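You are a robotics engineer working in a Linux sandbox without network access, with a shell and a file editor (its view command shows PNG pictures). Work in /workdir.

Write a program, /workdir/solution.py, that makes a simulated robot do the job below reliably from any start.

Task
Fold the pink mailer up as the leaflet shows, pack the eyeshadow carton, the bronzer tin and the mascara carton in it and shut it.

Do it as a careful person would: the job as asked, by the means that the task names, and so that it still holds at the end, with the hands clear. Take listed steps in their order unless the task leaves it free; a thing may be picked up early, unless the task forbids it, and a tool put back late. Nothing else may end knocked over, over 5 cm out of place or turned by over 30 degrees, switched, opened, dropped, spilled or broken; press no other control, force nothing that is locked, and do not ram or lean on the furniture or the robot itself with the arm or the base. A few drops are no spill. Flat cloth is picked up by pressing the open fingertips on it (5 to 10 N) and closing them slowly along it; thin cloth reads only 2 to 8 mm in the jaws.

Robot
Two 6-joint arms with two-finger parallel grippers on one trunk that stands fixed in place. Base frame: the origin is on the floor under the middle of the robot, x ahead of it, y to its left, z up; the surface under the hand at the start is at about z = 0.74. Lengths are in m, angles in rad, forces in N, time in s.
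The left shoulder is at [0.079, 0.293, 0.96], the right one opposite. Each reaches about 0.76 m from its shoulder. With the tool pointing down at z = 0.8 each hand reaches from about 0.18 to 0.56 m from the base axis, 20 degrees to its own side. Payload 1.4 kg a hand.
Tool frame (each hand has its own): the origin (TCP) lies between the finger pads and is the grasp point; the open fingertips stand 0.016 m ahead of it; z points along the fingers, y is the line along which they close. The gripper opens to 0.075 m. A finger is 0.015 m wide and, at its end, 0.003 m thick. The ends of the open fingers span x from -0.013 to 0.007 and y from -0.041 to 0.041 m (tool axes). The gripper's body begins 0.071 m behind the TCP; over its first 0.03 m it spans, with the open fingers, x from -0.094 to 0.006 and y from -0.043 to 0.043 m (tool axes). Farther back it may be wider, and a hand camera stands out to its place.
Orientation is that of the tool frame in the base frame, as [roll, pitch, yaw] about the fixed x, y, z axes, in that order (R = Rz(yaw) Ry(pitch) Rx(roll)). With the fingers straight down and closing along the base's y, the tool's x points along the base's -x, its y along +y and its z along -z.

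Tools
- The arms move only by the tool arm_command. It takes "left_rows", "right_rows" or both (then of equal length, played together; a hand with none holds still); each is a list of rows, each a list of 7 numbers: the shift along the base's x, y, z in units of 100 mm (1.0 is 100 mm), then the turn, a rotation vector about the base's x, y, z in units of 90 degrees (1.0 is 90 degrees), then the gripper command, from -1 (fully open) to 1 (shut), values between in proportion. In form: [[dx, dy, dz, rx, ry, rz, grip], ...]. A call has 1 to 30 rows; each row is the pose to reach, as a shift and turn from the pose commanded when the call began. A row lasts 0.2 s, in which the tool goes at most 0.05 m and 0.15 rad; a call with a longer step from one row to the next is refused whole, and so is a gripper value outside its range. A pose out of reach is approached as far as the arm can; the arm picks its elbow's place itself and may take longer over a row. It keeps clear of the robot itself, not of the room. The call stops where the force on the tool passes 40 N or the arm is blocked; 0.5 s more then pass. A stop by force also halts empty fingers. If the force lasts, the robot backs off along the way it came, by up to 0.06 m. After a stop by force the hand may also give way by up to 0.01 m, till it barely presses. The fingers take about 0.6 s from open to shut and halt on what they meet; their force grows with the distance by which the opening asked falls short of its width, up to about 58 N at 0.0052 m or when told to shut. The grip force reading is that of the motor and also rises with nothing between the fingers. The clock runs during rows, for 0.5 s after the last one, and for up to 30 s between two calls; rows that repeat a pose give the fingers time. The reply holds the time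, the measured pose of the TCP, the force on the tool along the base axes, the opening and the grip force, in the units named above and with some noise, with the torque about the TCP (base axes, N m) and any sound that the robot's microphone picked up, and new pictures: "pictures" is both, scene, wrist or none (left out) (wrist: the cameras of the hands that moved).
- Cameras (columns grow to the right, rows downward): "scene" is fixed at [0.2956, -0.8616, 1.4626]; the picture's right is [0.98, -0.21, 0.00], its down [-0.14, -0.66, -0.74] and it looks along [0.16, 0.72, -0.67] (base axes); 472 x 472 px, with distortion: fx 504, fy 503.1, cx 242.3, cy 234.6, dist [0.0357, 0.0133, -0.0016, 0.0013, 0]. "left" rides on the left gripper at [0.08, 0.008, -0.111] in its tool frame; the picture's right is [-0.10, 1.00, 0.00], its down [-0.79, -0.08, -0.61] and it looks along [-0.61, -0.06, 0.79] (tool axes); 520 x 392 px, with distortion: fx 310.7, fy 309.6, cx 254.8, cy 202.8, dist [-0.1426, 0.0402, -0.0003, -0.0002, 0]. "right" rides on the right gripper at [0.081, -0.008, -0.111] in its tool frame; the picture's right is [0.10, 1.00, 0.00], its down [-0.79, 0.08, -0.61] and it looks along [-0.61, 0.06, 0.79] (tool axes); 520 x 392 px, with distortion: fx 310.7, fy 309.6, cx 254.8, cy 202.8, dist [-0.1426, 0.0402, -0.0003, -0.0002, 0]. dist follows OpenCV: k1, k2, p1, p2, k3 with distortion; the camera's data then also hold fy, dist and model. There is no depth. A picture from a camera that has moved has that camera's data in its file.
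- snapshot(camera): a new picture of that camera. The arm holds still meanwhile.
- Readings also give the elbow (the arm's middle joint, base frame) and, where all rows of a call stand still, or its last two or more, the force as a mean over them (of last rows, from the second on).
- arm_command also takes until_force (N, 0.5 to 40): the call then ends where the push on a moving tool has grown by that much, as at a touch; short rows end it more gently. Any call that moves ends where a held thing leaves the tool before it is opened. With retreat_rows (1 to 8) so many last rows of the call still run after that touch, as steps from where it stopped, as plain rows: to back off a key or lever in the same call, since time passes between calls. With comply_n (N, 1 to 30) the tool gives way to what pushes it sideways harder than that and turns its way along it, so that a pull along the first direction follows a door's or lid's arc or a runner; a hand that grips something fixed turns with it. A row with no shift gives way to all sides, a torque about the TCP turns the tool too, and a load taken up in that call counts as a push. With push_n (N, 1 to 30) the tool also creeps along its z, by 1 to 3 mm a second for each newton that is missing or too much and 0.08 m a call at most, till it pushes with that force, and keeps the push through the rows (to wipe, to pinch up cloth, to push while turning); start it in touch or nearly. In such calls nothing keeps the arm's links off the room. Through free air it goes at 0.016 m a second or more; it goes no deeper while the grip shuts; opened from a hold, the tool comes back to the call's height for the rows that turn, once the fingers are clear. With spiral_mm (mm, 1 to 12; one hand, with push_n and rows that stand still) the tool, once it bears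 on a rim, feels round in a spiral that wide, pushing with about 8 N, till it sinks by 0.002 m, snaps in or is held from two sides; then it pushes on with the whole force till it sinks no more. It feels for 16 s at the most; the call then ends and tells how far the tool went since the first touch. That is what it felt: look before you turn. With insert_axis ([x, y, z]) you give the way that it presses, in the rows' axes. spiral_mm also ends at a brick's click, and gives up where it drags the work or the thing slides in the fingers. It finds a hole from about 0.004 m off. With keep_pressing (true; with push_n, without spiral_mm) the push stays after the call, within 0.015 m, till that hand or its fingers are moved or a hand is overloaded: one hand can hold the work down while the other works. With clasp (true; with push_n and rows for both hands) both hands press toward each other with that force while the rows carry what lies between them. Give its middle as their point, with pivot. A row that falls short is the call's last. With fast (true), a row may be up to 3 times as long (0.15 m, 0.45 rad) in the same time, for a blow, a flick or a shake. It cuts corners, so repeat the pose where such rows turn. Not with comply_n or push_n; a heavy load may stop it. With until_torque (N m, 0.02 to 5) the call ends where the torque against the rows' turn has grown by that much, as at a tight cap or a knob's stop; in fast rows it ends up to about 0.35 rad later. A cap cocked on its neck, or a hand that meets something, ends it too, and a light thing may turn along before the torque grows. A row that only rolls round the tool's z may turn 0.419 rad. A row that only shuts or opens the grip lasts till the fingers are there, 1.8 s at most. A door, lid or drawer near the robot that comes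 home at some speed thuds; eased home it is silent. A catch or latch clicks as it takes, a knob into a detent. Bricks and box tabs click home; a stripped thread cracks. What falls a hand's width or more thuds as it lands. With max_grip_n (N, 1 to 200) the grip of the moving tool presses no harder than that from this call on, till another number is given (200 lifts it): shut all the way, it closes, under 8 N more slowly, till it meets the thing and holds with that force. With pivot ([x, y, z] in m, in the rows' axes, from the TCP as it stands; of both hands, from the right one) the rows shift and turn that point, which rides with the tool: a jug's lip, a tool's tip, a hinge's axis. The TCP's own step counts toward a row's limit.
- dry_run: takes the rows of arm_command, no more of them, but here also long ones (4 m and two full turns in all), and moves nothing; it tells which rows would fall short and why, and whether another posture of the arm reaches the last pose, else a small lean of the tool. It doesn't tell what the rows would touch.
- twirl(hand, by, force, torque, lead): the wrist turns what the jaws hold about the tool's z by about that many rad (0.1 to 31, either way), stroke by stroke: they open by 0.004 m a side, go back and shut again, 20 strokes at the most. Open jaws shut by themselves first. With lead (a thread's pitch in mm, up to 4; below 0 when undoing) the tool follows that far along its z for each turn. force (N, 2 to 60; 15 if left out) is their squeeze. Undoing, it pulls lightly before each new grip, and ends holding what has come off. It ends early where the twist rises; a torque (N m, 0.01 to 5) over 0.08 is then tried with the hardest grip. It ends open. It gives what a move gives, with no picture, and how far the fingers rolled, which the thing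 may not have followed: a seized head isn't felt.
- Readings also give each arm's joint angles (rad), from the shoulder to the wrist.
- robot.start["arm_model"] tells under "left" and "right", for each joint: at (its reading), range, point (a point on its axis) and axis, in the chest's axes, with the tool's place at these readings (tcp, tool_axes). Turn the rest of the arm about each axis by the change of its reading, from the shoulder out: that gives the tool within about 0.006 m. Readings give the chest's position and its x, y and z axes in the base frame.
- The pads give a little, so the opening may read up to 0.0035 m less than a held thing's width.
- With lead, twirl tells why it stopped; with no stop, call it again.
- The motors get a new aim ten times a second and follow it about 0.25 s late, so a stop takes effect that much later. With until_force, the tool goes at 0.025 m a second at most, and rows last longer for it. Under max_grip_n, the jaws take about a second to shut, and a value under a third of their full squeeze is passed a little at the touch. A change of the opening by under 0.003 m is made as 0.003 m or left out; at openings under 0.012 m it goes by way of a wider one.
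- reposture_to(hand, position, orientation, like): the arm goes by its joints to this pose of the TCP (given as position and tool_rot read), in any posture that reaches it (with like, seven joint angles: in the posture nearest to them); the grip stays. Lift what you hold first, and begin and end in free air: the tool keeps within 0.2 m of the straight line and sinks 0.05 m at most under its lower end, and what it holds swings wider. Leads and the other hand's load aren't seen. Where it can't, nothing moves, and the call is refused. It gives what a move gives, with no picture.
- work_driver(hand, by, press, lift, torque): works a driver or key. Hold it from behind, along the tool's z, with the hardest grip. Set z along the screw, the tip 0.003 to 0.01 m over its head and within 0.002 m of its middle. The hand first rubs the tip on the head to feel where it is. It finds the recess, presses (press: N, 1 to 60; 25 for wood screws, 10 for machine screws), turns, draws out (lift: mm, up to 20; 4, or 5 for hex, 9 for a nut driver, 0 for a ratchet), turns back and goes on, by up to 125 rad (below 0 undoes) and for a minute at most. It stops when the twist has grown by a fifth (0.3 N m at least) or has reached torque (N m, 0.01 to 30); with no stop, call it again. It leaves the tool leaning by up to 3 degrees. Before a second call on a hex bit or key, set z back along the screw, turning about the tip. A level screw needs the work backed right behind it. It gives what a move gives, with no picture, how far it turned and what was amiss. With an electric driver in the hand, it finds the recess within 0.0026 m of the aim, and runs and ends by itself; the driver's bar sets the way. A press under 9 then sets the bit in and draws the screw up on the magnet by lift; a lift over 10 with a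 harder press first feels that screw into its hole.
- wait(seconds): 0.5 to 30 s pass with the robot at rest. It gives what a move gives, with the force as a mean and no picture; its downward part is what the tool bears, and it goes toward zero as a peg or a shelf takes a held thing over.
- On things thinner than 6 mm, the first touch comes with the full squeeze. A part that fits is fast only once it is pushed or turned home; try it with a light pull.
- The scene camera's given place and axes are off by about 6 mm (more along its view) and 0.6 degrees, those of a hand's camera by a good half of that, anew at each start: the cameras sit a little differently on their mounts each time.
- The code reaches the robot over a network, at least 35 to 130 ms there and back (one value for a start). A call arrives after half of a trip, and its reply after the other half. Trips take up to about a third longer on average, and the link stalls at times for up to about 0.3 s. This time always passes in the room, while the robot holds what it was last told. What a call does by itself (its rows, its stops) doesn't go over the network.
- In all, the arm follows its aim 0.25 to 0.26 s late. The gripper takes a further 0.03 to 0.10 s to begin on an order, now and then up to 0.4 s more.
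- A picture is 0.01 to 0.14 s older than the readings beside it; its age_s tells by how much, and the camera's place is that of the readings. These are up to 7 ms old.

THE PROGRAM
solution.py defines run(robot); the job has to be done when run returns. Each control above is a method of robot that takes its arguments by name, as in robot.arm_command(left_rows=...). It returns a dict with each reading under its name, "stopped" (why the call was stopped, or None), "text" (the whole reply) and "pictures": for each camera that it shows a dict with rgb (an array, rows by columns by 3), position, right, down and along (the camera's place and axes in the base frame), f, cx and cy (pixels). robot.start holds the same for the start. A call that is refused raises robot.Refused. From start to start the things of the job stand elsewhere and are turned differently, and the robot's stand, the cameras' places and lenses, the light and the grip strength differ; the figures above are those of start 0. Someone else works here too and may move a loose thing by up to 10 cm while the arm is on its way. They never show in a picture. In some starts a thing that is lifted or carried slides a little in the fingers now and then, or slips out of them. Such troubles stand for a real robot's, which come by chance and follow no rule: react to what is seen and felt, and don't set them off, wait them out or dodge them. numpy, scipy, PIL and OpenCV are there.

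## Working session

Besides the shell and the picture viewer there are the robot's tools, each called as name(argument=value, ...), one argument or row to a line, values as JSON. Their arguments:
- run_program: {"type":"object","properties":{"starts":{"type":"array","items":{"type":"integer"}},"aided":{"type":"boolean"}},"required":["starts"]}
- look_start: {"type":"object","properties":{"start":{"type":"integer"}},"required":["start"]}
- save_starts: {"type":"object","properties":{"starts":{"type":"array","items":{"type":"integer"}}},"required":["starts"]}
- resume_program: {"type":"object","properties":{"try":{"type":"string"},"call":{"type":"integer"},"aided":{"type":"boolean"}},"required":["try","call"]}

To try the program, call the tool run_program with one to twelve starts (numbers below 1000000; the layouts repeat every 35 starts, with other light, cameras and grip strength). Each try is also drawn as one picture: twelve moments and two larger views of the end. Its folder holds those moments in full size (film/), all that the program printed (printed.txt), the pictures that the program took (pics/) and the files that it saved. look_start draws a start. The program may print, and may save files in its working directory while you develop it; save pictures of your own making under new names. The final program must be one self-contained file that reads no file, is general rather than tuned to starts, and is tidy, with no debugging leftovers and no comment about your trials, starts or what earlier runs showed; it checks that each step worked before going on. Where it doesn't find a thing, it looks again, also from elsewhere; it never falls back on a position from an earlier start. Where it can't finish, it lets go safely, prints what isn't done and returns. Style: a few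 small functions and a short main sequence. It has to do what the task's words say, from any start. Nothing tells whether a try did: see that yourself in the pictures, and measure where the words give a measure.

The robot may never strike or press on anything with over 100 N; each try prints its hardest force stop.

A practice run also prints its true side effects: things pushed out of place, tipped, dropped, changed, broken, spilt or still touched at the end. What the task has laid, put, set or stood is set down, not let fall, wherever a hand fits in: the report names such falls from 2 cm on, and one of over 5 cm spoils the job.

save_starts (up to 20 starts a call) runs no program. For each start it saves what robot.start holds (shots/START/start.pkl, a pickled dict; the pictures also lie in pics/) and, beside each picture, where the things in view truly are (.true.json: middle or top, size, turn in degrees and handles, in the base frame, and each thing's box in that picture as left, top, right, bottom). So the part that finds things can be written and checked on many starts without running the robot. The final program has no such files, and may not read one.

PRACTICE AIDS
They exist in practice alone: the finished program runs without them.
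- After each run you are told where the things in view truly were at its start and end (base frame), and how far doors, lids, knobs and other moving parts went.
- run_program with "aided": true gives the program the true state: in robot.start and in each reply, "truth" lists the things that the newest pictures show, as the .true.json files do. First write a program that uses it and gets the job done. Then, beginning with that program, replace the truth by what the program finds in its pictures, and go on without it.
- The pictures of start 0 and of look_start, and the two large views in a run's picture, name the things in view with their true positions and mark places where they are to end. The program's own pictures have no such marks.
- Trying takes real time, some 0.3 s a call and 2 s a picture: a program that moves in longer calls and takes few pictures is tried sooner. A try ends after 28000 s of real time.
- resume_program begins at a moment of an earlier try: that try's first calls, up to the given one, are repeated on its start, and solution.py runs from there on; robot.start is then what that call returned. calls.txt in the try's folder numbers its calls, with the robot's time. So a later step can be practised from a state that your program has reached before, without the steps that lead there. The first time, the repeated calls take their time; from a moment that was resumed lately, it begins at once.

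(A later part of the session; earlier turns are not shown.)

```bash
cd /workdir; cat src/10_arm.py src/20_model.py src/35_travel.py
```

```text
"""Folds the pink mailer, packs the three cosmetics in it and shuts it."""
import contextlib
import copy
import re
from collections import namedtuple

import cv2
import numpy as np
from scipy.optimize import least_squares
from scipy.spatial import cKDTree
from scipy.spatial.transform import Rotation

TABLE = 0.74
UP = np.array([0.0, 0.0, 1.0])
OPEN, SHUT = 0.075, 0.0
TIP = np.array([0.001, 0.0, 0.016])  # the middle of the fingers' ends, in the tool frame


class Trouble(Exception):
    """A step has not worked."""


class Stopped(Trouble):
    """A move has ended before its goal."""


def turn(vector):
    return cv2.Rodrigues(np.asarray(vector, float))[0]


def turn_of(R):
    return Rotation.from_matrix(R).as_rotvec()


def yawed(degrees):
    return turn(UP * np.radians(degrees))


def unit(vector):
    return np.asarray(vector, float) / np.linalg.norm(vector)


def sin(degrees):
    return np.sin(np.radians(degrees))


def cos(degrees):
    return np.cos(np.radians(degrees))


def between(x, table):
    """The row of a table at x, which is looked up in its first column."""
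    table = np.array(table, float)
    return np.array([np.interp(x, table[:, 0], column) for column in table.T[1:]])


def wrapped(degrees, period=360):
    return (degrees + period / 2) % period - period / 2


def facing(fingers, camera):
    """The tool's axes, from where its fingers point and to which side its camera stands."""
    z = unit(fingers)
    y = unit(np.cross(z, camera))
    return np.array([np.cross(y, z), y, z]).T


def aimed(azimuth, tilt, camera):
    """Axes with the fingers tilted from straight down toward one azimuth, and the camera toward another."""
    return turn(np.radians(tilt) * np.array([sin(azimuth), -cos(azimuth), 0])) @ facing(-UP, (cos(camera), sin(camera), 0))


def leaned(axes, degrees):
    """The axes, turned about the line of closing so that the fingers' flare stays behind the tips."""
    return axes @ turn([0, -np.radians(degrees), 0])


# ------------------------------------------------------------------------------ the arms

class Arm:
    """One arm. Its poses are the true ones of the fingertips; `error` tells how the readings differ from them."""

    FRICTION = np.array([0.0045, 0.013, 0.009, 0.0065, 0.0075, 0.0055])  # how far each joint trails its aim
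    STIFFNESS = np.array([80, 80, 80, 10, 10, 10])  # N m for each rad
    BACKLASH = np.radians([0.18, 0.05, 0, 0, 0.05, 0])
    DROOP = np.radians([0, 0.05, 0.05, 0.5, 0.6, 0])  # for each N m
    PLAY = np.radians([0, 0, 0, 0.14, 0.1, 0])
    # joint offsets, shift and turn of the shoulder, shift and turn of the camera on its mount
    ERROR_SIZE = np.repeat([0.02, 0.05, 0.008, 0.012, 0.004, 0.008], 3)

    def __init__(self, name, start):
        model, joints = start['arm_model'][name], [0, 1, 3, 4, 5, 6]
        chest = np.array(start['chest position'])
        self.name, self.side = name, 1 if name == 'right' else -1
        self.zero, self.range = np.array(model['at'])[joints], np.array(model['range'])[joints]
        self.points = np.array(model['point'])[joints] + chest
        self.axes = np.array([unit(model['axis'][k]) for k in joints])
        self.tcp = np.array(model['tcp']) + chest
        self.tool = turn(turn_of(np.array(model['tool_axes']).T))
        self.error = np.zeros(18)
        self.q = self.zero
        self.opening, self.load = start[name + '_width'], 0  # load: how far what it holds stands out
        self.read(start)
        self.forget_aim()
        view = View(start['pictures'][name])
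        p, R = self.chain(self.q)[:2]
        self.mount = (R.T @ (view.C - p), R.T @ view.R)

    def read(self, reply):
        self.reading = (np.array(reply[self.name + '_position']),
                        Rotation.from_euler('xyz', reply[self.name + '_tool_rot']).as_matrix())
        seed = np.delete(reply[self.name + '_joint angles'], 2)
        self.q = self.solve(*self.reading, seed, exact=True)[0]
        self.width = reply[self.name + '_width']

    def forget_aim(self):
        self.aim = self.sent = self.q
        self.lead, self.push, self.commanded = np.zeros(6), np.zeros(3), self.reading

    def chain(self, q):
        """The TCP's pose as the robot reckons it, with a point on each joint's axis, and the axes."""
        R, t, points, axes = np.eye(3), np.zeros(3), [], []
        for point, axis, angle in zip(self.points, self.axes, q - self.zero):
            points.append(R @ point + t)
            axes.append(R @ axis)
            joint = turn(axis * angle)
            t, R = t + R @ (point - joint @ point), R @ joint
        return R @ self.tcp + t, R @ self.tool, np.array(points), np.array(axes)

    def sag(self, q, load=0):
        """What the joints turn, unread, under the arm's weight and its load and in their backlash."""
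        p, R, P, axes = self.chain(q)
        centres = np.array([(P[1] + P[2]) / 2, (P[2] + P[3]) / 2, P[3], P[4], p + R @ [-0.04, 0, -0.11]])
        borne = (np.arange(6)[:, None] <= [1, 2, 2, 3, 5]) * np.array([1.2, 0.9, 0.4, 0.4, 0.8])
        lever = borne @ centres - borne.sum(1)[:, None] * P
        torque = 9.81 * (axes[:, 1] * lever[:, 0] - axes[:, 0] * lever[:, 1]) - load
        return self.DROOP * torque + self.PLAY * np.tanh(20 * torque) - self.BACKLASH * self.lead / self.FRICTION

    def true_chain(self, q, error):
        p, R, points, axes = self.chain(q + error[:6])
        tilt, shoulder = turn(error[9:12]), self.points[0]
        return shoulder + tilt @ (p + R @ TIP - shoulder) + error[6:9], tilt @ R, points, axes

    def pose(self, q=None):
        """The fingertips' pose now, or at these joint angles."""
        return self.true_chain(self.joints() if q is None else q + self.sag(q), self.error)[:2]

    def joints(self):
        """The joints' angles now, with what they give way unread."""
        behind = self.sent - self.q
        return self.q + self.sag(self.q, self.STIFFNESS * (behind - np.clip(behind, -self.FRICTION, self.FRICTION)))

    def lens(self, error):
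        """The camera's place and axes, from the fingertips."""
        return self.mount[0] - TIP + error[12:15], turn(error[15:18]) @ self.mount[1]

    def camera(self, q, error):
        p, R = self.true_chain(q, error)[:2]
        place, axes = self.lens(error)
        return p + R @ place, R @ axes

    def solve(self, p, R, q, exact=False):
        """Joint angles near q for a pose of the fingertips (exact: for a reading of the TCP), and the miss."""
        for _ in range(40):
            at, now, points, axes = self.chain(q) if exact else self.true_chain(q + self.sag(q), self.error)
            miss = np.r_[p - at, 0.2 * turn_of(R @ now.T)]
            if np.abs(miss).max() < 5e-5:
                break
            J = np.vstack([np.cross(axes, at - points).T, 0.2 * axes.T])
            step = J.T @ np.linalg.solve(J @ J.T + 1e-5 * np.eye(6), miss)
            margin = -0.1 if exact else 0.03
            q = np.clip(q + step * min(1, 0.4 / np.abs(step).max()), self.range[:, 0] + margin, self.range[:, 1] - margin)
        return q, np.linalg.norm(miss)

    def aim_at(self, q, push, at=(0, 0, 0)):
        """The joint angles to send so that the soft joints, for all their friction, come to q and push so hard."""
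        p, R, points, axes = self.chain(q)
        load = np.cross(axes, p + R @ (TIP + at) - points) @ push
        self.lead = np.clip(self.lead + 8 * (q - self.aim), -self.FRICTION, self.FRICTION)
        self.aim, self.push = q, push
        return np.clip(q + self.lead + load * (1 / self.STIFFNESS + self.DROOP), *(self.range + (0.005, -0.005)).T)

    def way_to(self, goal, count):
        """So many sets of joint angles to send for a straight way to the goal."""
        (p, R), push = self.pose(self.aim), self.push
        twist, way = turn_of(goal.R @ R.T), []
        for f in np.arange(1, count + 1) / count:
            target = p + f * (goal.p - p), turn(f * twist) @ R
            q, miss = self.solve(*target, self.aim)
            if miss > 0.012:
                raise Trouble(f"a pose is out of the {self.name} arm's reach")
            way.append(self.aim_at(q, push + f * (goal.push - push), goal.at))
        return way

    def rows_for(self, goal, step):
        p, R = self.pose(self.aim)
        far = max(np.linalg.norm(goal.p - p) / step, np.linalg.norm(turn_of(goal.R @ R.T)) / (5 * step))
        return int(far + np.linalg.norm(goal.push - self.push) / 3) + 1

    def splits_for(self, q):
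        """Into how many rows the way from what was last sent to q has to be cut."""
        poses = [self.chain(each)[:2] for each in np.linspace(self.sent, q, 4)]
        return int(3 * max(max(np.linalg.norm(b[0] - a[0]) / 0.04, np.linalg.norm(turn_of(b[1] @ a[1].T)) / 0.13)
                           for a, b in zip(poses, poses[1:]))) + 1


# the fingertips' place and axes, the opening, the force with which the hand is to push, and where, from between the tips
Goal = namedtuple('Goal', 'p R opening push at', defaults=(SHUT, np.zeros(3), np.zeros(3)))


def raised(goal, height):
    return goal._replace(p=goal.p + height * UP)


class Rig:
    """Both arms, moved along lists of goals."""

    def __init__(self, robot):
        self.robot = robot
        self.left, self.right = Arm('left', robot.start), Arm('right', robot.start)
        self.arms = (self.left, self.right)
        self.reply, self.clicks = robot.start, 0
        self.cloth = cKDTree([(9.0, 9.0)])  # the spots of the table on which cloth has been seen

    def other(self, arm):
        return self.left if arm is self.right else self.right

    def move(self, paths, step=0.02, **options):
        """Plays the arms' paths together, straight from goal to goal."""
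        knots, heading = [], []
        for k in range(max(map(len, paths.values()))):
            goals = {arm: Goal(*path[min(k, len(path) - 1)]) for arm, path in paths.items()}
            count = max(arm.rows_for(goal, step) for arm, goal in goals.items())
            for each in zip(*(arm.way_to(goal, count) for arm, goal in goals.items())):
                knots.append({arm: (q, goal.opening) for (arm, goal), q in zip(goals.items(), each)})
                heading.append(k)
        got_to = self.follow(knots, **options)
        if got_to is not None:
            self.move({arm: path[min(heading[got_to], len(path) - 1):] for arm, path in paths.items()}, step, **options)

    def follow(self, knots, rest=0, pictures='none', **options):
        """Sends the arms through these joint angles and openings. Returns the knot at which card slid out of the fingers."""
        rows, heading = {arm: [] for arm in knots[0]}, []
        for k, knot in enumerate(knots):
            splits = max(arm.splits_for(q) for arm, (q, _) in knot.items())
            heading += [k] * splits
            for arm, (q, opening) in knot.items():
                rows[arm] += [(*arm.chain(each)[:2], opening) for each in np.linspace(arm.sent, q, splits + 1)[1:]]
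                arm.sent, arm.opening = q, opening
        heading += heading[-1:] * rest
        for first in range(0, len(heading), 30):
            fault = self.play({arm: (each + each[-1:] * rest)[first:first + 30] for arm, each in rows.items()},
                              pictures=pictures if first + 30 >= len(heading) else 'none', **options)
            if fault and 'left the tool' in fault:
                return heading[min(first + int(re.search(r'row (\d+)', fault)[1]), len(heading)) - 1]
            if fault:
                raise Stopped(fault)

    def play(self, rows, **options):
        """One call. Returns why it was stopped or refused, if it was."""
        for arm, each in rows.items():
            p0, R0 = arm.commanded
            options[arm.name + '_rows'] = [np.r_[(p - p0) * 10, turn_of(R @ R0.T) * 2 / np.pi, 1 - 2 * w / OPEN].tolist()
                                           for p, R, w in each]
            arm.commanded = each[-1][:2]
        try:
            self.take(self.robot.arm_command(**options))
            fault = self.reply['stopped'] or next((s for s in self.reply['text'].split('\n') if 'reach' in s), None)
        except self.robot.Refused as refusal:
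            fault = str(refusal)
        for arm in self.arms if fault else ():
            pressing = np.linalg.norm(arm.push) > 5
            if arm in rows or not pressing or 'passed its limit' in fault:
                if 'now the measured one' not in fault or not (arm in rows or pressing):
                    self.stand(arm)
                arm.forget_aim()
        return fault

    def stand(self, arm):
        """Makes the pose that the arm has its commanded one."""
        with contextlib.suppress(self.robot.Refused):
            self.take(self.robot.reposture_to(hand=arm.name, position=self.reply[arm.name + '_position'],
                                              orientation=self.reply[arm.name + '_tool_rot'], like=self.reply[arm.name + '_joint angles']))

    def take(self, reply):
        self.reply = reply
        self.clicks += str(reply.get('heard')).count('click')
        for arm in self.arms:
            arm.read(reply)

    def wait(self, seconds):
        self.take(self.robot.wait(seconds=seconds))

    def view(self, arm):
        """What the arm's camera sees, from where it truly is."""
        view = View(self.robot.snapshot(camera=arm.name)['pictures'][arm.name])
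        view.joints = arm.joints()
        view.C, view.R = arm.camera(view.joints, arm.error)
        view.pivot = view.C - 0.08 * view.R[:, 2]
        return view


# ------------------------------------------------------------------------------ the mailer's shape

CARD = 3.0  # The mailer's own measures are in mm: u to its right, v toward its lid, z up from the table.


class Panel:
    """A flat piece of the blank: its outline, which sides of that are cut edges, and its crease."""

    def __init__(self, parent, hinge, out, outline, cuts):
        self.parent, self.cuts = parent, cuts
        self.hinge, self.out = np.r_[hinge, 0.0], np.r_[out, 0.0]
        self.axis = np.cross(self.out, UP)
        self.outline = np.array(outline, float)
        self.mask = np.zeros((460, 520), np.uint8)
        cv2.fillPoly(self.mask, [np.round((self.outline + (260, 140)) * 16).astype(np.int32)], 1, shift=4)


def die_cut():
    def both(half):
        return half + [(-u, v) for u, v in half[::-1] if u]

    notch = [(11, -127.2), (9.5, -121.7), (5.5, -117.7), (0, -116.2)]
    tuck = [(82.7, 237), (82.7, 282), (79.3, 292), (72, 299.6), (63, 302.3)]
    ear = [(95, 59), (142, 59), (146.2, 63), (146.2, 108.2), (123, 123), (95, 125.5)]
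    wing = [(86.8, 129.3), (100, 131.2), (115, 138.8), (130, 152), (141.3, 165.8), (148.3, 177.5), (148.3, 209.5), (86.8, 231)]
    inner = [(176.1, -53), (244, -50.5), (244, -39), (244, -19), (244, 19), (244, 39), (244, 50.5), (176.1, 53)]
    panels = {
        'floor': Panel(None, (0, 56.5), (0, -1), both([(98.3, -56.5), (98.3, 56.5)]), []),
        'front': Panel('floor', (0, -56.5), (0, -1), both([(95, -56.5), (95, -127.2)] + notch), range(1, 9)),
        'back': Panel('floor', (0, 56.5), (0, 1), both([(95, 56.5), (95, 127.4)]), []),
        'lid': Panel('back', (0, 127.4), (0, 1), both([(86.8, 127.4), (86.8, 237)]), []),
        'flap': Panel('lid', (0, 237), (0, 1), both(tuck), range(9))}
    for side, s in (('right', 1), ('left', -1)):
        for name, parent, outline, cuts in (
                ('outer wall', 'floor', [(98.3, -57.6), (169.4, -57.6), (169.4, 57.6), (98.3, 57.6)], [0, 2]),
                ('wall top', side + ' outer wall', [(169.4, -53), (176.1, -53), (176.1, 53), (169.4, 53)], [0, 2]),
                ('inner wall', side + ' wall top', inner, [0, 1, 3, 5, 6]),
                ('front ear', 'front', [(u, -v) for u, v in ear], [0, 2, 3, 4]),
                ('back ear', 'back', ear, [0, 2, 3, 4]),
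                ('wing', 'lid', wing, range(7))):
            panels[side + ' ' + name] = Panel(parent, (s * outline[0][0], 0), (s, 0), np.multiply(outline, (s, 1)), cuts)
    return panels


PANELS = die_cut()
NAMES = list(PANELS)


def carriers(name):
    """The creases that move this panel."""
    return [name] + carriers(PANELS[name].parent) if name else []


CUT, CREASE, SLOT = range(3)


def edge_points():
    """Points along all edges: panel, u, v, the way out of the card (two numbers) and the kind of edge."""
    points = []

    def line(k, a, b, out, kind):
        n = max(1, round(np.linalg.norm(b - a) / 4))
        points.extend([k, *(a + (i + 0.5) / n * (b - a)), *out, kind] for i in range(n))

    for k, panel in enumerate(PANELS.values()):
        outline = panel.outline
        sense = np.sign(cv2.contourArea(outline.astype(np.float32), True))
        for i in panel.cuts:
            a, b = outline[i], outline[(i + 1) % len(outline)]
            line(k, a, b, sense * unit([b[1] - a[1], a[0] - b[0]]), CUT)
        if panel.parent:
            line(k, *outline[np.abs((outline - panel.hinge[:2]) @ panel.out[:2]) < 0.1], -panel.out[:2], CREASE)
    for s, t in ((1, 1), (1, -1), (-1, 1), (-1, -1)):
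        slot = np.array([(89.3, 18.3), (92.7, 18.3), (92.7, 39.7), (89.3, 39.7)]) * (s, t)
        for a, b, out in ((0, 3, (s, 0)), (1, 2, (-s, 0)), (0, 1, (0, t)), (3, 2, (0, -t))):
            line(0, slot[a], slot[b], out, SLOT)
    return np.array(points)


EDGES = edge_points()
MOVED_BY = np.array([[crease in carriers(name) for crease in NAMES] for name in NAMES])
CORNERS = np.array([(k, u, v) for k, panel in enumerate(PANELS.values()) for u, v in panel.outline])
SURFACE = np.array([(k, 4 * u - 260, 4 * v - 140) for k, panel in enumerate(PANELS.values())
                    for v, u in np.argwhere(panel.mask[::4, ::4])])
MASKS = np.array([panel.mask for panel in PANELS.values()], bool)


class Mailer:
    """Where the mailer lies, and how far each crease is folded (degrees). The floor's fold is how far it has tipped back."""

    def __init__(self, x, y, yaw):
        self.centre, self.R = np.array([x, y, TABLE]), yawed(yaw)
        self.fold = dict.fromkeys(NAMES, 0.0)
        self.loose = set()  # the creases that may give a little at any time

    @property
    def yaw(self):
        return np.degrees(np.arctan2(self.R[1, 0], self.R[0, 0]))

    def folded(self, angles):
        other = copy.deepcopy(self)
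        other.fold.update(angles)
        return other

    def shifted(self, uvz):
        other = copy.deepcopy(self)
        other.centre = self.world(uvz)
        return other

    def laid(self, x, y, yaw):
        other = copy.deepcopy(self)
        other.centre, other.R = np.array([x, y, TABLE]), yawed(yaw)
        return other

    def world(self, uvz):
        return self.centre + np.asarray(uvz) @ self.R.T / 1000

    def local(self, point):
        return (point - self.centre) @ self.R * 1000

    def frames(self):
        """Each panel's turn and shift: from a point of the flat blank's middle plane (m) to the room."""
        frames = {None: (self.R, self.world([0, 0, CARD / 2]))}
        for name, panel in PANELS.items():
            R, t = frames[panel.parent]
            bend, hinge = turn(panel.axis * np.radians(self.fold[name])), panel.hinge / 1000
            frames[name] = (R @ bend, t + R @ (hinge - bend @ hinge))
        return tuple(np.array(each) for each in zip(*map(frames.get, NAMES)))

    def on(self, name, uvz):
        """Where a point of the flat blank has got to with its panel."""
        R, t = (each[NAMES.index(name)] for each in self.frames())
        return t + np.asarray(uvz) @ R.T / 1000

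    def surface(self, points=SURFACE):
        """Points all over the card, or those given by panel, u and v."""
        R, t = (each[points[:, 0].astype(int)] for each in self.frames())
        return t + np.einsum('nij,nj->ni', R[:, :, :2], points[:, 1:]) / 1000


# ------------------------------------------------------------------------------ ways through free air

# balls that cover a finger and the rest of the hand: x, y, z from the fingertips and the radius, in mm
FINGER = np.array([(0, 1, -4, 6), (-5, 3, -17, 11), (-13, 5, -33, 17), (-10, 8, -56, 18), (-35, 8, -58, 19),
                   (-14, 10, -80, 22), (-42, 10, -80, 22), (-70, 10, -82, 22)]) / 1000
PALM = np.array([(x, y, -102, 26) for x in (-14, -45, -76) for y in (-26, 26)]
                + [(-45, 0, -140, 36), (-45, 0, -185, 36), (35, 0, -135, 22), (82, 0, -132, 36)]) / 1000
PLATFORM = (0.14, 0.915)  # the front and the top of what the arms stand on


def hand_balls(p, R, opening, load=0):
    """The middles and radii of balls that cover a hand and what it holds."""
    finger = FINGER + (0, opening / 2, 0, 0)
    hand = np.vstack([finger, finger * (1, -1, 1, 1), PALM, (0, 0, -0.01, load)])
    return p + hand[:, :3] @ R.T, hand[:, 3]


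def balls(arm, q, opening):
    """The same for the hand and the forearm at these joint angles."""
    p, R, joints, _ = arm.true_chain(q, arm.error)
    at, radii = hand_balls(p, R, arm.width if arm.load else opening, arm.load)
    links = np.vstack([np.linspace(joints[2], joints[3], 7), joints[4]])
    return np.vstack([at, links]), np.r_[radii, np.full(len(links), 0.04)]


def off_fixtures(rig, at):
    """How far points are from the platform and from the heap of cloth, which clings to a hand."""
    x, _, z = at.T
    return np.minimum(np.hypot(np.maximum(x - PLATFORM[0], 0), np.maximum(z - PLATFORM[1], 0)) - 0.02,
                      np.hypot(rig.cloth.query(at[:, :2])[0], np.maximum(z - TABLE - 0.1, 0)) - 0.015)


def room_for(rig, arm, mailer):
    """A function that tells how far each of the arm's balls is from the nearest thing, at given joint angles."""
    other = rig.other(arm)
    there, sizes = balls(other, other.aim, other.opening)
    card = cKDTree(mailer.surface())

    def room(q):
        at, radii = balls(arm, q, arm.opening)
        x, _, z = at.T
        gaps = [card.query(at)[0], (np.linalg.norm(at[:, None] - there, axis=2) - sizes).min(1) - 0.02,
                off_fixtures(rig, at), z - TABLE - 0.02, np.maximum(0.7 - x, z - 1.1)]
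        return np.min(gaps, axis=0) - radii

    return room


def free_way(arm, end, room, margin=0.025):
    """Joint angles to pass on the way to `end`, so that the arm stays well off everything."""
    start, random = arm.aim, np.random.default_rng(0)
    at_start, at_end = room(start), room(end)

    def cost(via):
        knots = [start, *via, end]
        way = np.vstack([np.linspace(a, b, 2 + int(np.abs((b - a) * (2, 2, 2, 1, 1, 0.6)).max() / 0.14)) for a, b in zip(knots, knots[1:])])
        gone = np.r_[0, np.cumsum(np.linalg.norm(np.diff(way, axis=0), axis=1))][:, None]
        needed = np.minimum(np.minimum(at_start + 0.02 * gone, at_end + 0.02 * (gone[-1] - gone)) - 0.002, margin)
        lack = np.maximum(needed - [room(q) for q in way], 0)
        return lack.max() + lack.max(1).mean(), gone[-1, 0]

    via = np.linspace(start, end, 4)[1:3]
    lack, length = cost(via)
    for attempt in range(600):
        if lack < 0.002 + attempt * 2e-5:
            return [*via, end]
        nudge = random.normal(size=(random.integers(1, 3), 6)) * random.choice([0.08, 0.2, 0.45]) * (random.random(6) < 0.6)
        trial = np.clip(via + nudge, arm.range[:, 0] + 0.05, arm.range[:, 1] - 0.05)
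        new = cost(trial)
        if new[0] + 0.002 * new[1] < lack + 0.002 * length:
            via, (lack, length) = trial, new
    raise Trouble(f'the {arm.name} arm finds no free way')


def travel(rig, arm, mailer, goal, **options):
    """Takes the hand to the goal by the arm's joints, round the mailer and the other arm."""
    goal = Goal(*goal)
    seeds = [arm.aim] + [np.r_[0.5 * arm.side, 0.6, 1.4, 0.8, 1.57, roll] for roll in (0, -1.5, 1.5)]
    end, miss = min((arm.solve(goal.p, goal.R, seed) for seed in seeds),
                    key=lambda found: found[1] + 1e-4 * np.abs(found[0] - arm.aim).sum())
    if miss > 0.012:
        raise Trouble(f"a pose is out of the {arm.name} arm's reach")
    arm.opening = goal.opening
    way = free_way(arm, end, room_for(rig, arm, mailer))
    while rig.follow([{arm: (arm.aim_at(q, goal.push), goal.opening)} for q in way], **options) is not None:
        way = free_way(arm, end, room_for(rig, arm, mailer))


def mirrored(arm, place, azimuth, tilt, camera):
    """The goal of an open hand that is written for the right arm, in the base frame, for this arm."""
    return Goal(np.multiply(place, (1, arm.side, 1)), aimed(arm.side * azimuth, tilt, arm.side * camera), OPEN)


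LOOKOUT = ((0.30, -0.28, 0.93), 61, 27, 222)


def park(rig, mailer, *arms):
    """Takes the hands to where they see the whole mailer and are out of each other's way."""
    for arm in arms or rig.arms:
        goal = mirrored(arm, *LOOKOUT)
        if np.linalg.norm(arm.pose()[0] - goal.p) > 0.01:
            travel(rig, arm, mailer, goal, rest=1)


def look(rig, mailer, creases=(), arms=()):
    """Finds out how the mailer lies now, and how it is folded."""
    park(rig, mailer, *arms)
    views = [rig.view(arm) for arm in arms or rig.arms]
    log_look(rig, mailer, views, creases)
    track(mailer, views, creases)
    report(rig, mailer)


def withdraw(rig):
    """Takes the hands out of whatever they were doing, the one that holds the mailer down last."""
    for arm in sorted(rig.arms, key=lambda arm: -arm.push[2]):
        p, R = arm.pose()
        opening = min(OPEN, arm.width + 0.02) if arm.width > arm.opening + 0.001 else arm.opening
        for back in (0, 0.03, 0.06, 0.09):
            arm.aim, arm.push, arm.load = arm.q, np.zeros(3), 0
            with contextlib.suppress(Trouble):
                rig.move({arm: [Goal(p + back * (0.3 * UP - R[:, 2]), R, opening)]}, rest=1)
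```

```bash
cd /workdir; cat src/50_fold.py src/55_sides.py
```

```text
# ------------------------------------------------------------------------------ handling the mailer

HOME = (0.378, 0, -90)  # where both hands reach round the mailer best: x, y and its turn
WIDE = (0.418, 0, -90)  # where a hand that leans over a side wall stays clear of the robot


def sided(arm, azimuth, tilt, camera):
    """`aimed` in the mailer's frame (0 is u, 90 is v), as written for the right arm, for this arm."""
    return aimed(90 + arm.side * (azimuth - 90), tilt, 90 + arm.side * (camera - 90))


def place(mailer, uvz, axes, opening=SHUT, push=(0, 0, 0)):
    """A goal that is given in the mailer's frame."""
    return Goal(mailer.world(uvz), mailer.R @ axes, opening, mailer.R @ push)


def behind(mailer, folds, name, spot, axes, force=0, gap=0):
    """The goal of a fingertip that pushes on a panel's outer face while the creases are folded so."""
    R, t = (each[NAMES.index(name)] for each in mailer.folded(folds).frames())
    return Goal(t + R @ np.r_[spot, -3 - gap] / 1000, mailer.R @ axes, SHUT, force * R[:, 2])


def aside(mailer, goal, shift):
    """The goal, so many mm away along the mailer's axes, and without its push."""
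    return Goal(goal.p + mailer.R @ shift / 1000, goal.R, goal.opening)


def push_along(rig, arm, path, hold, **options):
    """One hand goes along its path while the other one holds the mailer against it."""
    braced = [hold._replace(push=hold.push - 0.5 * goal.push * (1, 1, 0)) for goal in path]
    rig.move({arm: path, rig.other(arm): braced}, **options)


def take_hold(rig, arm, mailer, spot, axes, opening=SHUT, force=16):
    """Presses the card down with the fingertips."""
    hold = place(mailer, (*spot, CARD), axes, opening, -force * UP)
    travel(rig, arm, mailer, aside(mailer, hold, -110 * axes[:, 2]), max_grip_n=30)
    rig.move({arm: [aside(mailer, hold, -10 * axes[:, 2]), aside(mailer, hold, (0, 0, 0)), hold]})
    mailer.fold['floor'] = 0
    return hold


def let_go(rig, arm, hold):
    rig.move({arm: [Goal(*hold[:3]), Goal(hold.p - 0.11 * hold.R[:, 2], hold.R, hold.opening)]})


def drag_way(mailer, spot, foot):
    """The flat blank's poses on its way to the spot, short of the leaflet's foot."""
    start = np.r_[mailer.centre[:2], spot[2] + wrapped(mailer.yaw - spot[2])]
    way = [mailer.laid(*pose) for pose in np.linspace(start, spot, 13)]
    for each in way[1:-1]:
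        each.centre[0] -= max(0, each.surface(CORNERS)[:, 0].max() + 0.012 - foot)
    return way


def drag(rig, mailer, spot, foot):
    """Slides the flat blank toward the spot, caged between two fingertips in opposite nooks of its outline."""
    def on_table(arm, p, push=(0, 0, 0)):
        tilt, camera = between(p[0], ((0.2, -32, 260), (0.28, -8, 248), (0.35, 5, 240), (0.6, 28, 235)))
        return Goal(p, aimed(0, tilt, camera * arm.side), SHUT, np.array(push))

    sense = 1 if mailer.yaw < -86 else -1
    way = [each for each in drag_way(mailer, spot, foot) if sense * (each.yaw + 90) < 7]
    paths = {}
    for arm in rig.arms:
        nook = arm.side * np.array([152, 63 * sense, 0])
        points = [mailer.world(nook + 11 * np.sign(nook))] + [each.world(nook) for each in way]
        travel(rig, arm, mailer, raised(on_table(arm, points[0]), 0.05), max_grip_n=30)
        paths[arm] = [on_table(arm, points[0], -press * UP) for press in (0, 2)]
        paths[arm] += [on_table(arm, b, 2.5 * unit(b - a) - 1.5 * UP) for a, b in zip(points, points[1:])]
        paths[arm] += [on_table(arm, points[-1], push * UP) for push in (0, 1.5)]
    mailer.centre, mailer.R = way[-1].centre, way[-1].R
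    rig.move(paths, step=0.008)
    tr(rig, 'dragged ' + ' '.join(where(arm, mailer) for arm in rig.arms))
    rig.move({arm: [raised(path[-1], 0.05)] for arm, path in paths.items()})


def carry(rig, arm, mailer, spot, lift=(0, 0, 6), u=0, lean=0, meanwhile=None):
    """Lifts the mailer by its front wall and sets it down at the spot. Meanwhile the other hand may go a way under it."""
    def goal(opening, back=0, lean=0, lift=(0, 0, 0)):
        angle = mailer.fold['front'] - lean
        p = mailer.folded({'front': angle}).on('front', (u, -102 - back, 0))
        return Goal(p + mailer.R @ lift / 1000, mailer.R @ aimed(90, 90 - angle - mailer.fold['floor'], 90 - 90 * arm.side), opening)

    travel(rig, arm, mailer, goal(0.045, 70), max_grip_n=30)
    rig.move({arm: [goal(0.045)]})
    rig.move({arm: [goal(SHUT)]}, rest=4)
    tr(rig, f'pinched {arm.width * 1000:.1f} ' + where(arm, mailer))
    if arm.width < 0.001:
        raise Trouble('the front wall is not in the fingers')
    path = [goal(SHUT, 0, lean, (0, 0, min(lift[2], 40)))]
    mailer.centre, mailer.R, mailer.fold['floor'] = np.r_[spot[:2], TABLE], yawed(spot[2]), 0
    rig.move({arm: path + [goal(SHUT, 0, lean, lift)]})
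    if meanwhile:
        travel(rig, rig.other(arm), mailer.shifted(lift), meanwhile[0])
        rig.move({rig.other(arm): meanwhile[1:]})
    rig.move({arm: [goal(SHUT, 0, 3, (0, 0, 1)), goal(SHUT, 0, mailer.fold['front'] - 93, (0, 0, -1))]})
    mailer.fold['front'] = 88
    rig.move({arm: [goal(0.045)]}, rest=2)
    rig.move({arm: [goal(0.045, 60)]})


def lies_at(mailer, spot):
    """Whether the mailer is near enough to the spot. With a wall half up it is hard to move, and may lie farther off."""
    slack = 2.5 if 10 < mailer.fold['front'] < 60 or 10 < mailer.fold['back'] < 60 else 1
    return np.linalg.norm(mailer.centre[:2] - spot[:2]) < 0.013 * slack and abs(wrapped(mailer.yaw - spot[2])) < 5 * slack


def persist(rig, mailer, step, done, creases=(), spot=None, foot=1):
    """Brings the mailer to the spot, and repeats a step there till a look shows that it has worked."""
    troubles = []
    for _ in range(16):
        if done() or len(troubles) > 4:
            break
        try:
            if spot is None or lies_at(mailer, spot):
                step()
            elif mailer.fold['front'] < 60:
                drag(rig, mailer, spot, foot)
            else:
                carry(rig, rig.left, mailer, spot, (0, 0, 15), lean=6)
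        except Trouble as trouble:
            troubles.append(trouble)
            tr(rig, f'TROUBLE {trouble}')
            withdraw(rig)
        look(rig, mailer, creases)
    if not done():
        raise Trouble(troubles[-1] if troubles else 'a step has not worked in several tries')


# ------------------------------------------------------------------------------ the front and back walls

def flat_spot(foot):
    """Where the flat blank is worked on: as near to HOME as the leaflet lets it lie."""
    return np.clip(foot - 0.275, 0.35, 0.37), 0, np.interp(foot, (0.645, 0.667, 0.682), (-135, -126, -117))


def crack_front(rig, arm, mailer):
    """Starts the front wall's crease: one fingertip holds the floor down while the other one lifts the wall's edge."""
    heel = np.array([22 * arm.side, 16.5 - 70.7 * cos(mailer.fold['front']), CARD])

    def goal(lean, up=0, press=0, width=None, short=0):
        axes = turn([-np.radians(lean), 0, 0]) @ sided(arm, 0, 0, 0)
        across = (width or 75) / 2 * np.array([0, -cos(lean), sin(lean)])
        goal = place(mailer, heel + across + (0, -short, up), axes, SHUT if width else OPEN, -press * UP)
        return goal._replace(at=-axes.T @ across / 1000)

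    travel(rig, arm, mailer, goal(-6, 80, short=7), max_grip_n=11)
    rig.move({arm: [goal(-6, 15, short=7), goal(-6, 5, 2, short=7)]}, step=0.01)
    for short in range(-3, -18, -3):  # till the outer fingertip, which drags on the table, is at the edge
        rig.move({arm: [goal(-6, 5, 2, short=short)]}, step=0.005)
        if mailer.local(arm.pose()[0])[1] > heel[1] - 34.5:
            break
    rig.move({arm: [goal(-2.5, 0, 4, short=short), goal(-2.5, 0, 20, short=-3)]}, step=0.005)
    s = f'down {short} ' + where(arm, mailer)
    rig.move({arm: [goal(-2.5, 0, 20, 75, -3)]}, rest=6)
    width = arm.width * 1000
    s += f' shut {width:.1f} ' + where(arm, mailer)
    rig.move({arm: [goal(lean, 0, 20 - lean / 7, width, -3) for lean in (0, 12, 24, 33)]}, step=0.012)
    tr(rig, s + f' > w {arm.width * 1000:.1f} ' + where(arm, mailer))
    rig.wait(7)
    rig.move({arm: [goal(17, 0, 14, width), goal(17, 0, 6)]}, rest=2)
    rig.move({arm: [goal(11, 8), goal(0, 70)]})
    mailer.fold['front'] += 15


def fold_front(rig, arm, mailer):
    """Pushes the front wall up and well over, so that it springs back to upright."""
    def goal(angle, force=0):
        v, lean, gap = between(angle, ((20, -120, 6, 25), (75, -108, 25, 0), (150, -108, 15, 0)))
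        axes = facing((-0.45 * arm.side, sin(lean), -cos(lean)), (arm.side, 0, 0))
        goal = behind(mailer, {'front': angle}, 'front', (55 * arm.side, v), axes, force, gap)
        goal.p[2] = max(goal.p[2], TABLE + 0.005)
        return goal

    start = mailer.fold['front']
    hold = take_hold(rig, rig.other(arm), mailer, (-50 * arm.side, 30), sided(arm, 0, 22, -115), force=21)
    travel(rig, arm, mailer, aside(mailer, goal(start), (0, -10, 90)), max_grip_n=30)
    rig.move({arm: [aside(mailer, goal(start), (0, -10, 0)), goal(start)]})
    path = [goal(max(angle, start))._replace(push=mailer.R @ (0, 4, up)) for angle, up in ((0, 2.5), (38, 3), (52, 2))]
    push_along(rig, arm, path + [goal(angle, 3.5) for angle in (70, 90, 110, 130)] + [goal(140, 4), goal(152, 12)], hold)
    tr(rig, 'front ' + where(arm, mailer))
    rig.wait(10)
    path = [goal(angle) for angle in (130, 110, 90, 72)]
    push_along(rig, arm, path + [aside(mailer, path[-1], (0, -10, 90))], hold)
    mailer.fold.update({'front': 88, 'left front ear': -28, 'right front ear': -28})
    let_go(rig, rig.other(arm), hold)


def raise_front(rig, mailer, foot):
    def step():
        if mailer.fold['front'] < 23:
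            crack_front(rig, rig.right, mailer)
        else:
            fold_front(rig, rig.left, mailer)

    persist(rig, mailer, step, lambda: mailer.fold['front'] > 68, ['front', 'left front ear', 'right front ear'], flat_spot(foot), foot)


def on_flap(mailer, angle, force=0):
    axes = aimed(*between(angle, ((95, 178, 59, 268), (130, 225, 38, 310))))
    return behind(mailer, {'back': angle, 'lid': 7 * force}, 'flap', (62, 254), axes, force)


def hold_left_side(rig, mailer):
    return take_hold(rig, rig.left, mailer, (-210, 0), aimed(0, 0, -90), 0.055)


def get_under_flap(rig, mailer, spot):
    """The left hand raises the blank's far end, so that the right one gets a fingertip under it."""
    left, right = rig.arms
    if mailer.fold['back'] < 10:
        first = on_flap(mailer.laid(*spot).folded({'floor': 0}), 1.5)
        under = [aside(mailer.laid(*spot), first, shift) for shift in ((60, 0, 70), (50, 0, 0), (0, 0, 0))]
        carry(rig, left, mailer, spot, (0, 16, 125), meanwhile=under)
        look(rig, mailer, arms=[left])
    else:
        hold = hold_left_side(rig, mailer)
        first = on_flap(mailer, mailer.fold['back'] - 7)
        travel(rig, right, mailer, aside(mailer, first, (70, 0, 20)), max_grip_n=30)
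        rig.move({right: [first, on_flap(mailer, mailer.fold['back'])]})
        let_go(rig, left, hold)


def start_back(rig, mailer):
    """Starts the back wall's crease while the left hand holds the floor down. The right one stays under the flap."""
    hold = take_hold(rig, rig.left, mailer, (-5, -16), aimed(49, 23, 246))
    path = [on_flap(mailer, angle, 1.4) for angle in (10, 25, 40, 55, 68, 80) if angle > mailer.fold['back']]
    push_along(rig, rig.right, path + [on_flap(mailer, angle) for angle in (60, 40)], hold)
    mailer.fold['back'] = 40
    let_go(rig, rig.left, hold)


def fold_back(rig, mailer):
    """Swings the lid over the floor, and presses the back wall down so far that it springs back to upright."""
    def on_wall(angle, force=0, v=113):
        axes = aimed(*between(angle, ((85, 216, 66, 296), (110, 233, 45, 297), (132, 243, 32, 297))))
        return behind(mailer, {'back': angle}, 'back', (62, v), axes)._replace(push=mailer.R @ (0, -0.27 * force, -force))

    left, right = rig.arms
    hold = hold_left_side(rig, mailer)
    push_along(rig, right, [on_flap(mailer, angle, 1.1) for angle in (50, 70, 90, 105, 120, 132) if angle > mailer.fold['back']], hold)
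    rig.move({right: [on_wall(136, 1.5, 190), on_wall(135, 2.5, 135), on_wall(135, 4)]})
    rig.move({right: [on_wall(140, 9), on_wall(148, 15)]}, step=0.005)
    tr(rig, 'pressed ' + where(right, mailer))
    rig.wait(10)
    path = [on_wall(135, 2)] + [on_wall(angle) for angle in (120, 105, 90, 78)]
    rig.move({right: path + [place(mailer, (175, 78, 60), aimed(195, 60, 285))]})
    mailer.fold.update({'back': 88, 'left back ear': -12, 'right back ear': -12})
    let_go(rig, left, hold)


def raise_back(rig, mailer, foot):
    def step():
        get_under_flap(rig, mailer, spot)
        if mailer.fold['back'] < 35:
            start_back(rig, mailer)
        fold_back(rig, mailer)

    spot = flat_spot(foot)
    mailer.loose |= {'floor', 'back', 'lid'}
    persist(rig, mailer, step, lambda: mailer.fold['back'] > 70, ['back', 'left back ear', 'right back ear'], spot)
    mailer.loose.remove('floor')
    mailer.fold['floor'] = 0


# ------------------------------------------------------------------------------ the ears and the side walls

# how the fingers are aimed while an ear stands at an angle
EAR_AIMS = {'back': ((0, 180, 61, 278), (45, 190, 59, 281), (95, 150, 53, 239), (142, 106, 44, 250)),
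            'front': ((10, 95, 35, 195), (45, 145, 45, 225), (95, 158, 51, 232), (142, 170, 55, 242))}


def hold_side(rig, arm, mailer):
    """The other hand holds the flat side wall down."""
    return take_hold(rig, rig.other(arm), mailer, (-212 * arm.side, -3), sided(arm, 0, 8, 180), 0.048)


def fold_ear(rig, arm, mailer, wall):
    name = f'{arm.name} {wall} ear'

    def goal(angle, force=0, gap=0):
        spot = 135 * arm.side, np.interp(angle, (0, 60), (65, 71)) * (1 if wall == 'back' else -1)
        return behind(mailer, {name: angle}, name, spot, sided(arm, *between(angle, EAR_AIMS[wall])), force, gap)

    hold = hold_side(rig, arm, mailer)
    first = goal(min(mailer.fold[name], 60), 0, 16)
    travel(rig, arm, mailer, aside(mailer, first, (45 * arm.side, 0, 40) if wall == 'back' else (10 * arm.side, -25, 80)), max_grip_n=30)
    push_along(rig, arm, [first] + [goal(angle, 1.6) for angle in np.linspace(mailer.fold[name], 150, 9)], hold)
    tr(rig, name + ' ' + where(arm, mailer))
    rig.wait(8)
    path = [goal(angle) for angle in (125, 105, 85, 70)]
    push_along(rig, arm, path + [aside(mailer, path[-1], (60 * arm.side, 0, 60))], hold)
    mailer.fold.update({name: 90, wall: min(mailer.fold[wall], 76)})
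    let_go(rig, rig.other(arm), hold)


def set_upright(rig, arm, mailer):
    """Pushes the back wall in again, which leans out after its ears have been pressed against it."""
    def goal(angle, force=0, gap=0):
        return behind(mailer, {'back': angle}, 'lid', (70 * arm.side, 185), sided(arm, 180, 66, 257), force, gap)

    hold = hold_side(rig, arm, mailer)
    first = goal(mailer.fold['back'] - 4, 0, 17)
    clear = aside(mailer, first, (90 * arm.side, 0, 20))
    travel(rig, arm, mailer, clear, max_grip_n=30)
    push_along(rig, arm, [first, goal(85, 0.4), goal(91, 0.8)], hold, rest=3)
    push_along(rig, arm, [goal(84), goal(80, 0, 12), clear], hold)
    mailer.fold['back'] = 88
    let_go(rig, rig.other(arm), hold)


def turn_ears_in(rig, mailer):
    for wall, spot in (('front', WIDE), ('back', HOME)):
        for arm in rig.arms:
            name = f'{arm.name} {wall} ear'
            persist(rig, mailer, lambda: fold_ear(rig, arm, mailer, wall), lambda: mailer.fold[name] > 78, [wall, name], spot)
    persist(rig, mailer, lambda: set_upright(rig, rig.left, mailer), lambda: mailer.fold['back'] > 82, ['back'], HOME)


def under_side(arm, mailer, angle, force=0, u=217):
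    axes = leaned(sided(arm, 180, 59, 270), np.interp(angle, (10, 70), (0, 28)))
    return behind(mailer, {arm.name + ' outer wall': angle}, arm.name + ' outer wall', (u * arm.side, 0), axes, force)


def hold_floor(rig, arm, mailer):
    """The other hand holds the floor down, out of this one's way."""
    return take_hold(rig, rig.other(arm), mailer, (-56 * arm.side, -19), sided(arm, 11, 15, 188))


def start_side(rig, arm, mailer):
    """Bends a side wall up from the table, while the other hand first lifts the mailer and then holds it down."""
    holder, s, target = rig.other(arm), arm.side, mailer.laid(*WIDE)
    under = [aside(target, under_side(arm, target, 4), (s * u, 0, z)) for u, z in ((60, 60), (55, 0), (0, 0))]
    carry(rig, holder, mailer, WIDE, (0, 0, 38), 25 * s, 18, under)
    look(rig, mailer, arms=[holder])
    hold = hold_floor(rig, arm, mailer)
    path = [under_side(arm, mailer, angle, 1) for angle in (10, 25, 45)] + [under_side(arm, mailer, angle) for angle in (30, 12)]
    push_along(rig, arm, path + [aside(mailer, path[-1], (50 * s, 0, 10))], hold)
    mailer.fold[arm.name + ' outer wall'] = 20
    let_go(rig, holder, hold)


def raise_sides(rig, mailer):
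    for arm in (rig.right, rig.left):
        name = arm.name + ' outer wall'
        mailer.loose.add(name)
        persist(rig, mailer, lambda: start_side(rig, arm, mailer), lambda: mailer.fold[name] > 10, [name])


# as the inner wall rolls over: u and z of the inner fingertip and of the outer one, then v and the hand's lean
ROLL = ((81, 118, 119, 53, 0, 28), (60, 105, 103, 44, 0, 28), (48, 83, 102, 48, 0, 28), (49, 58, 102, 44, 0, 28),
        (62, 37, 102, 37, 0, 28), (70, 26, 103, 26, 5, 32), (70, 17, 104, 17, 16, 35))


def astride(arm, mailer, u0, z0, u1, z1, v, lean):
    axes = leaned(sided(arm, 180, np.degrees(np.arctan2(z0 - z1, u1 - u0)), 270), lean)
    return place(mailer, (arm.side * (u0 + u1) / 2, v, (z0 + z1) / 2), axes, min(OPEN, np.hypot(u1 - u0, z1 - z0) / 1000))


def pinch_flat(rig, arm, pinch):
    """Shuts the fingers on the double wall no harder than it takes to bring its halves together. Returns that force."""
    for grip in (9, 11, 14, 18, 24, 32, 45):
        rig.move({arm: [pinch._replace(opening=SHUT)]}, rest=7, max_grip_n=grip)
        if arm.width < 0.0097:
            break
    return grip


def press_home(rig, arm, mailer):
    """Presses the flat double wall's top down with the palm till its tabs click into the floor."""
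    clicks, pinch = rig.clicks, astride(arm, mailer, 85, 17, 103, 17, 16, 35)
    press = aside(mailer, pinch, (0, 0, -7))._replace(push=-31 * UP, at=np.array([0, 0, -0.084]))
    for attempt in range(6):
        grip = pinch_flat(rig, arm, pinch)
        s = f'G{grip} ' + tab(rig, arm)
        if grip <= 14 + 3 * attempt:
            with contextlib.suppress(Stopped):
                rig.move({arm: [press._replace(opening=SHUT)]}, rest=10)
                s += ' | ' + tab(rig, arm)
                rig.move({arm: [press]}, rest=4)
        tr(rig, s + f' | {tab(rig, arm)} {rig.reply["stopped"]} ' + where(arm, mailer))
        rig.move({arm: [aside(mailer, pinch, (-3 * arm.side, 0, 3))]}, rest=1)
        if rig.clicks > clicks:
            return
    raise Trouble(f'the tabs of the {arm.name} wall do not lock')


def lock_side(rig, arm, mailer, creases):
    """Stands the outer wall up, rolls the inner one over the ears and locks it."""
    hold = hold_floor(rig, arm, mailer)
    first = under_side(arm, mailer, max(4, mailer.fold[creases[0]] - 8))
    travel(rig, arm, mailer, aside(mailer, first, (55 * arm.side, 0, 25)))
    path = [aside(mailer, first, (45 * arm.side, 0, 0)), first] + [under_side(arm, mailer, angle, 1) for angle in (30, 50, 70, 82)]
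    push_along(rig, arm, path + [under_side(arm, mailer, 89, 1.3, 184)], hold)
    rig.move({arm: [astride(arm, mailer, *ROLL[0])]}, rest=3, max_grip_n=15)
    rig.move({arm: [astride(arm, mailer, *knot) for knot in ROLL[1:]]}, step=0.008)
    tr(rig, f'rolled w{arm.width * 1000:.1f} ' + where(arm, mailer))
    mailer.fold.update(dict.fromkeys(creases + [arm.name + ' front ear', arm.name + ' back ear'], 90))
    press_home(rig, arm, mailer)
    rig.move({arm: [astride(arm, mailer, 76, 24, 112, 24, 12, 35), astride(arm, mailer, 76, 100, 112, 100, -30, 28)]})
    let_go(rig, rig.other(arm), hold)


def lock_sides(rig, mailer):
    for arm in rig.arms:
        creases = [f'{arm.name} {name}' for name in ('outer wall', 'wall top', 'inner wall')]
        persist(rig, mailer, lambda: lock_side(rig, arm, mailer, creases), lambda: mailer.fold[creases[0]] > 82, creases[:1], WIDE)
        mailer.fold.update({name: 90 for name in NAMES if name.startswith(arm.name) and 'wing' not in name})
        mailer.loose = {name for name in mailer.loose if not name.startswith(arm.name)}
```

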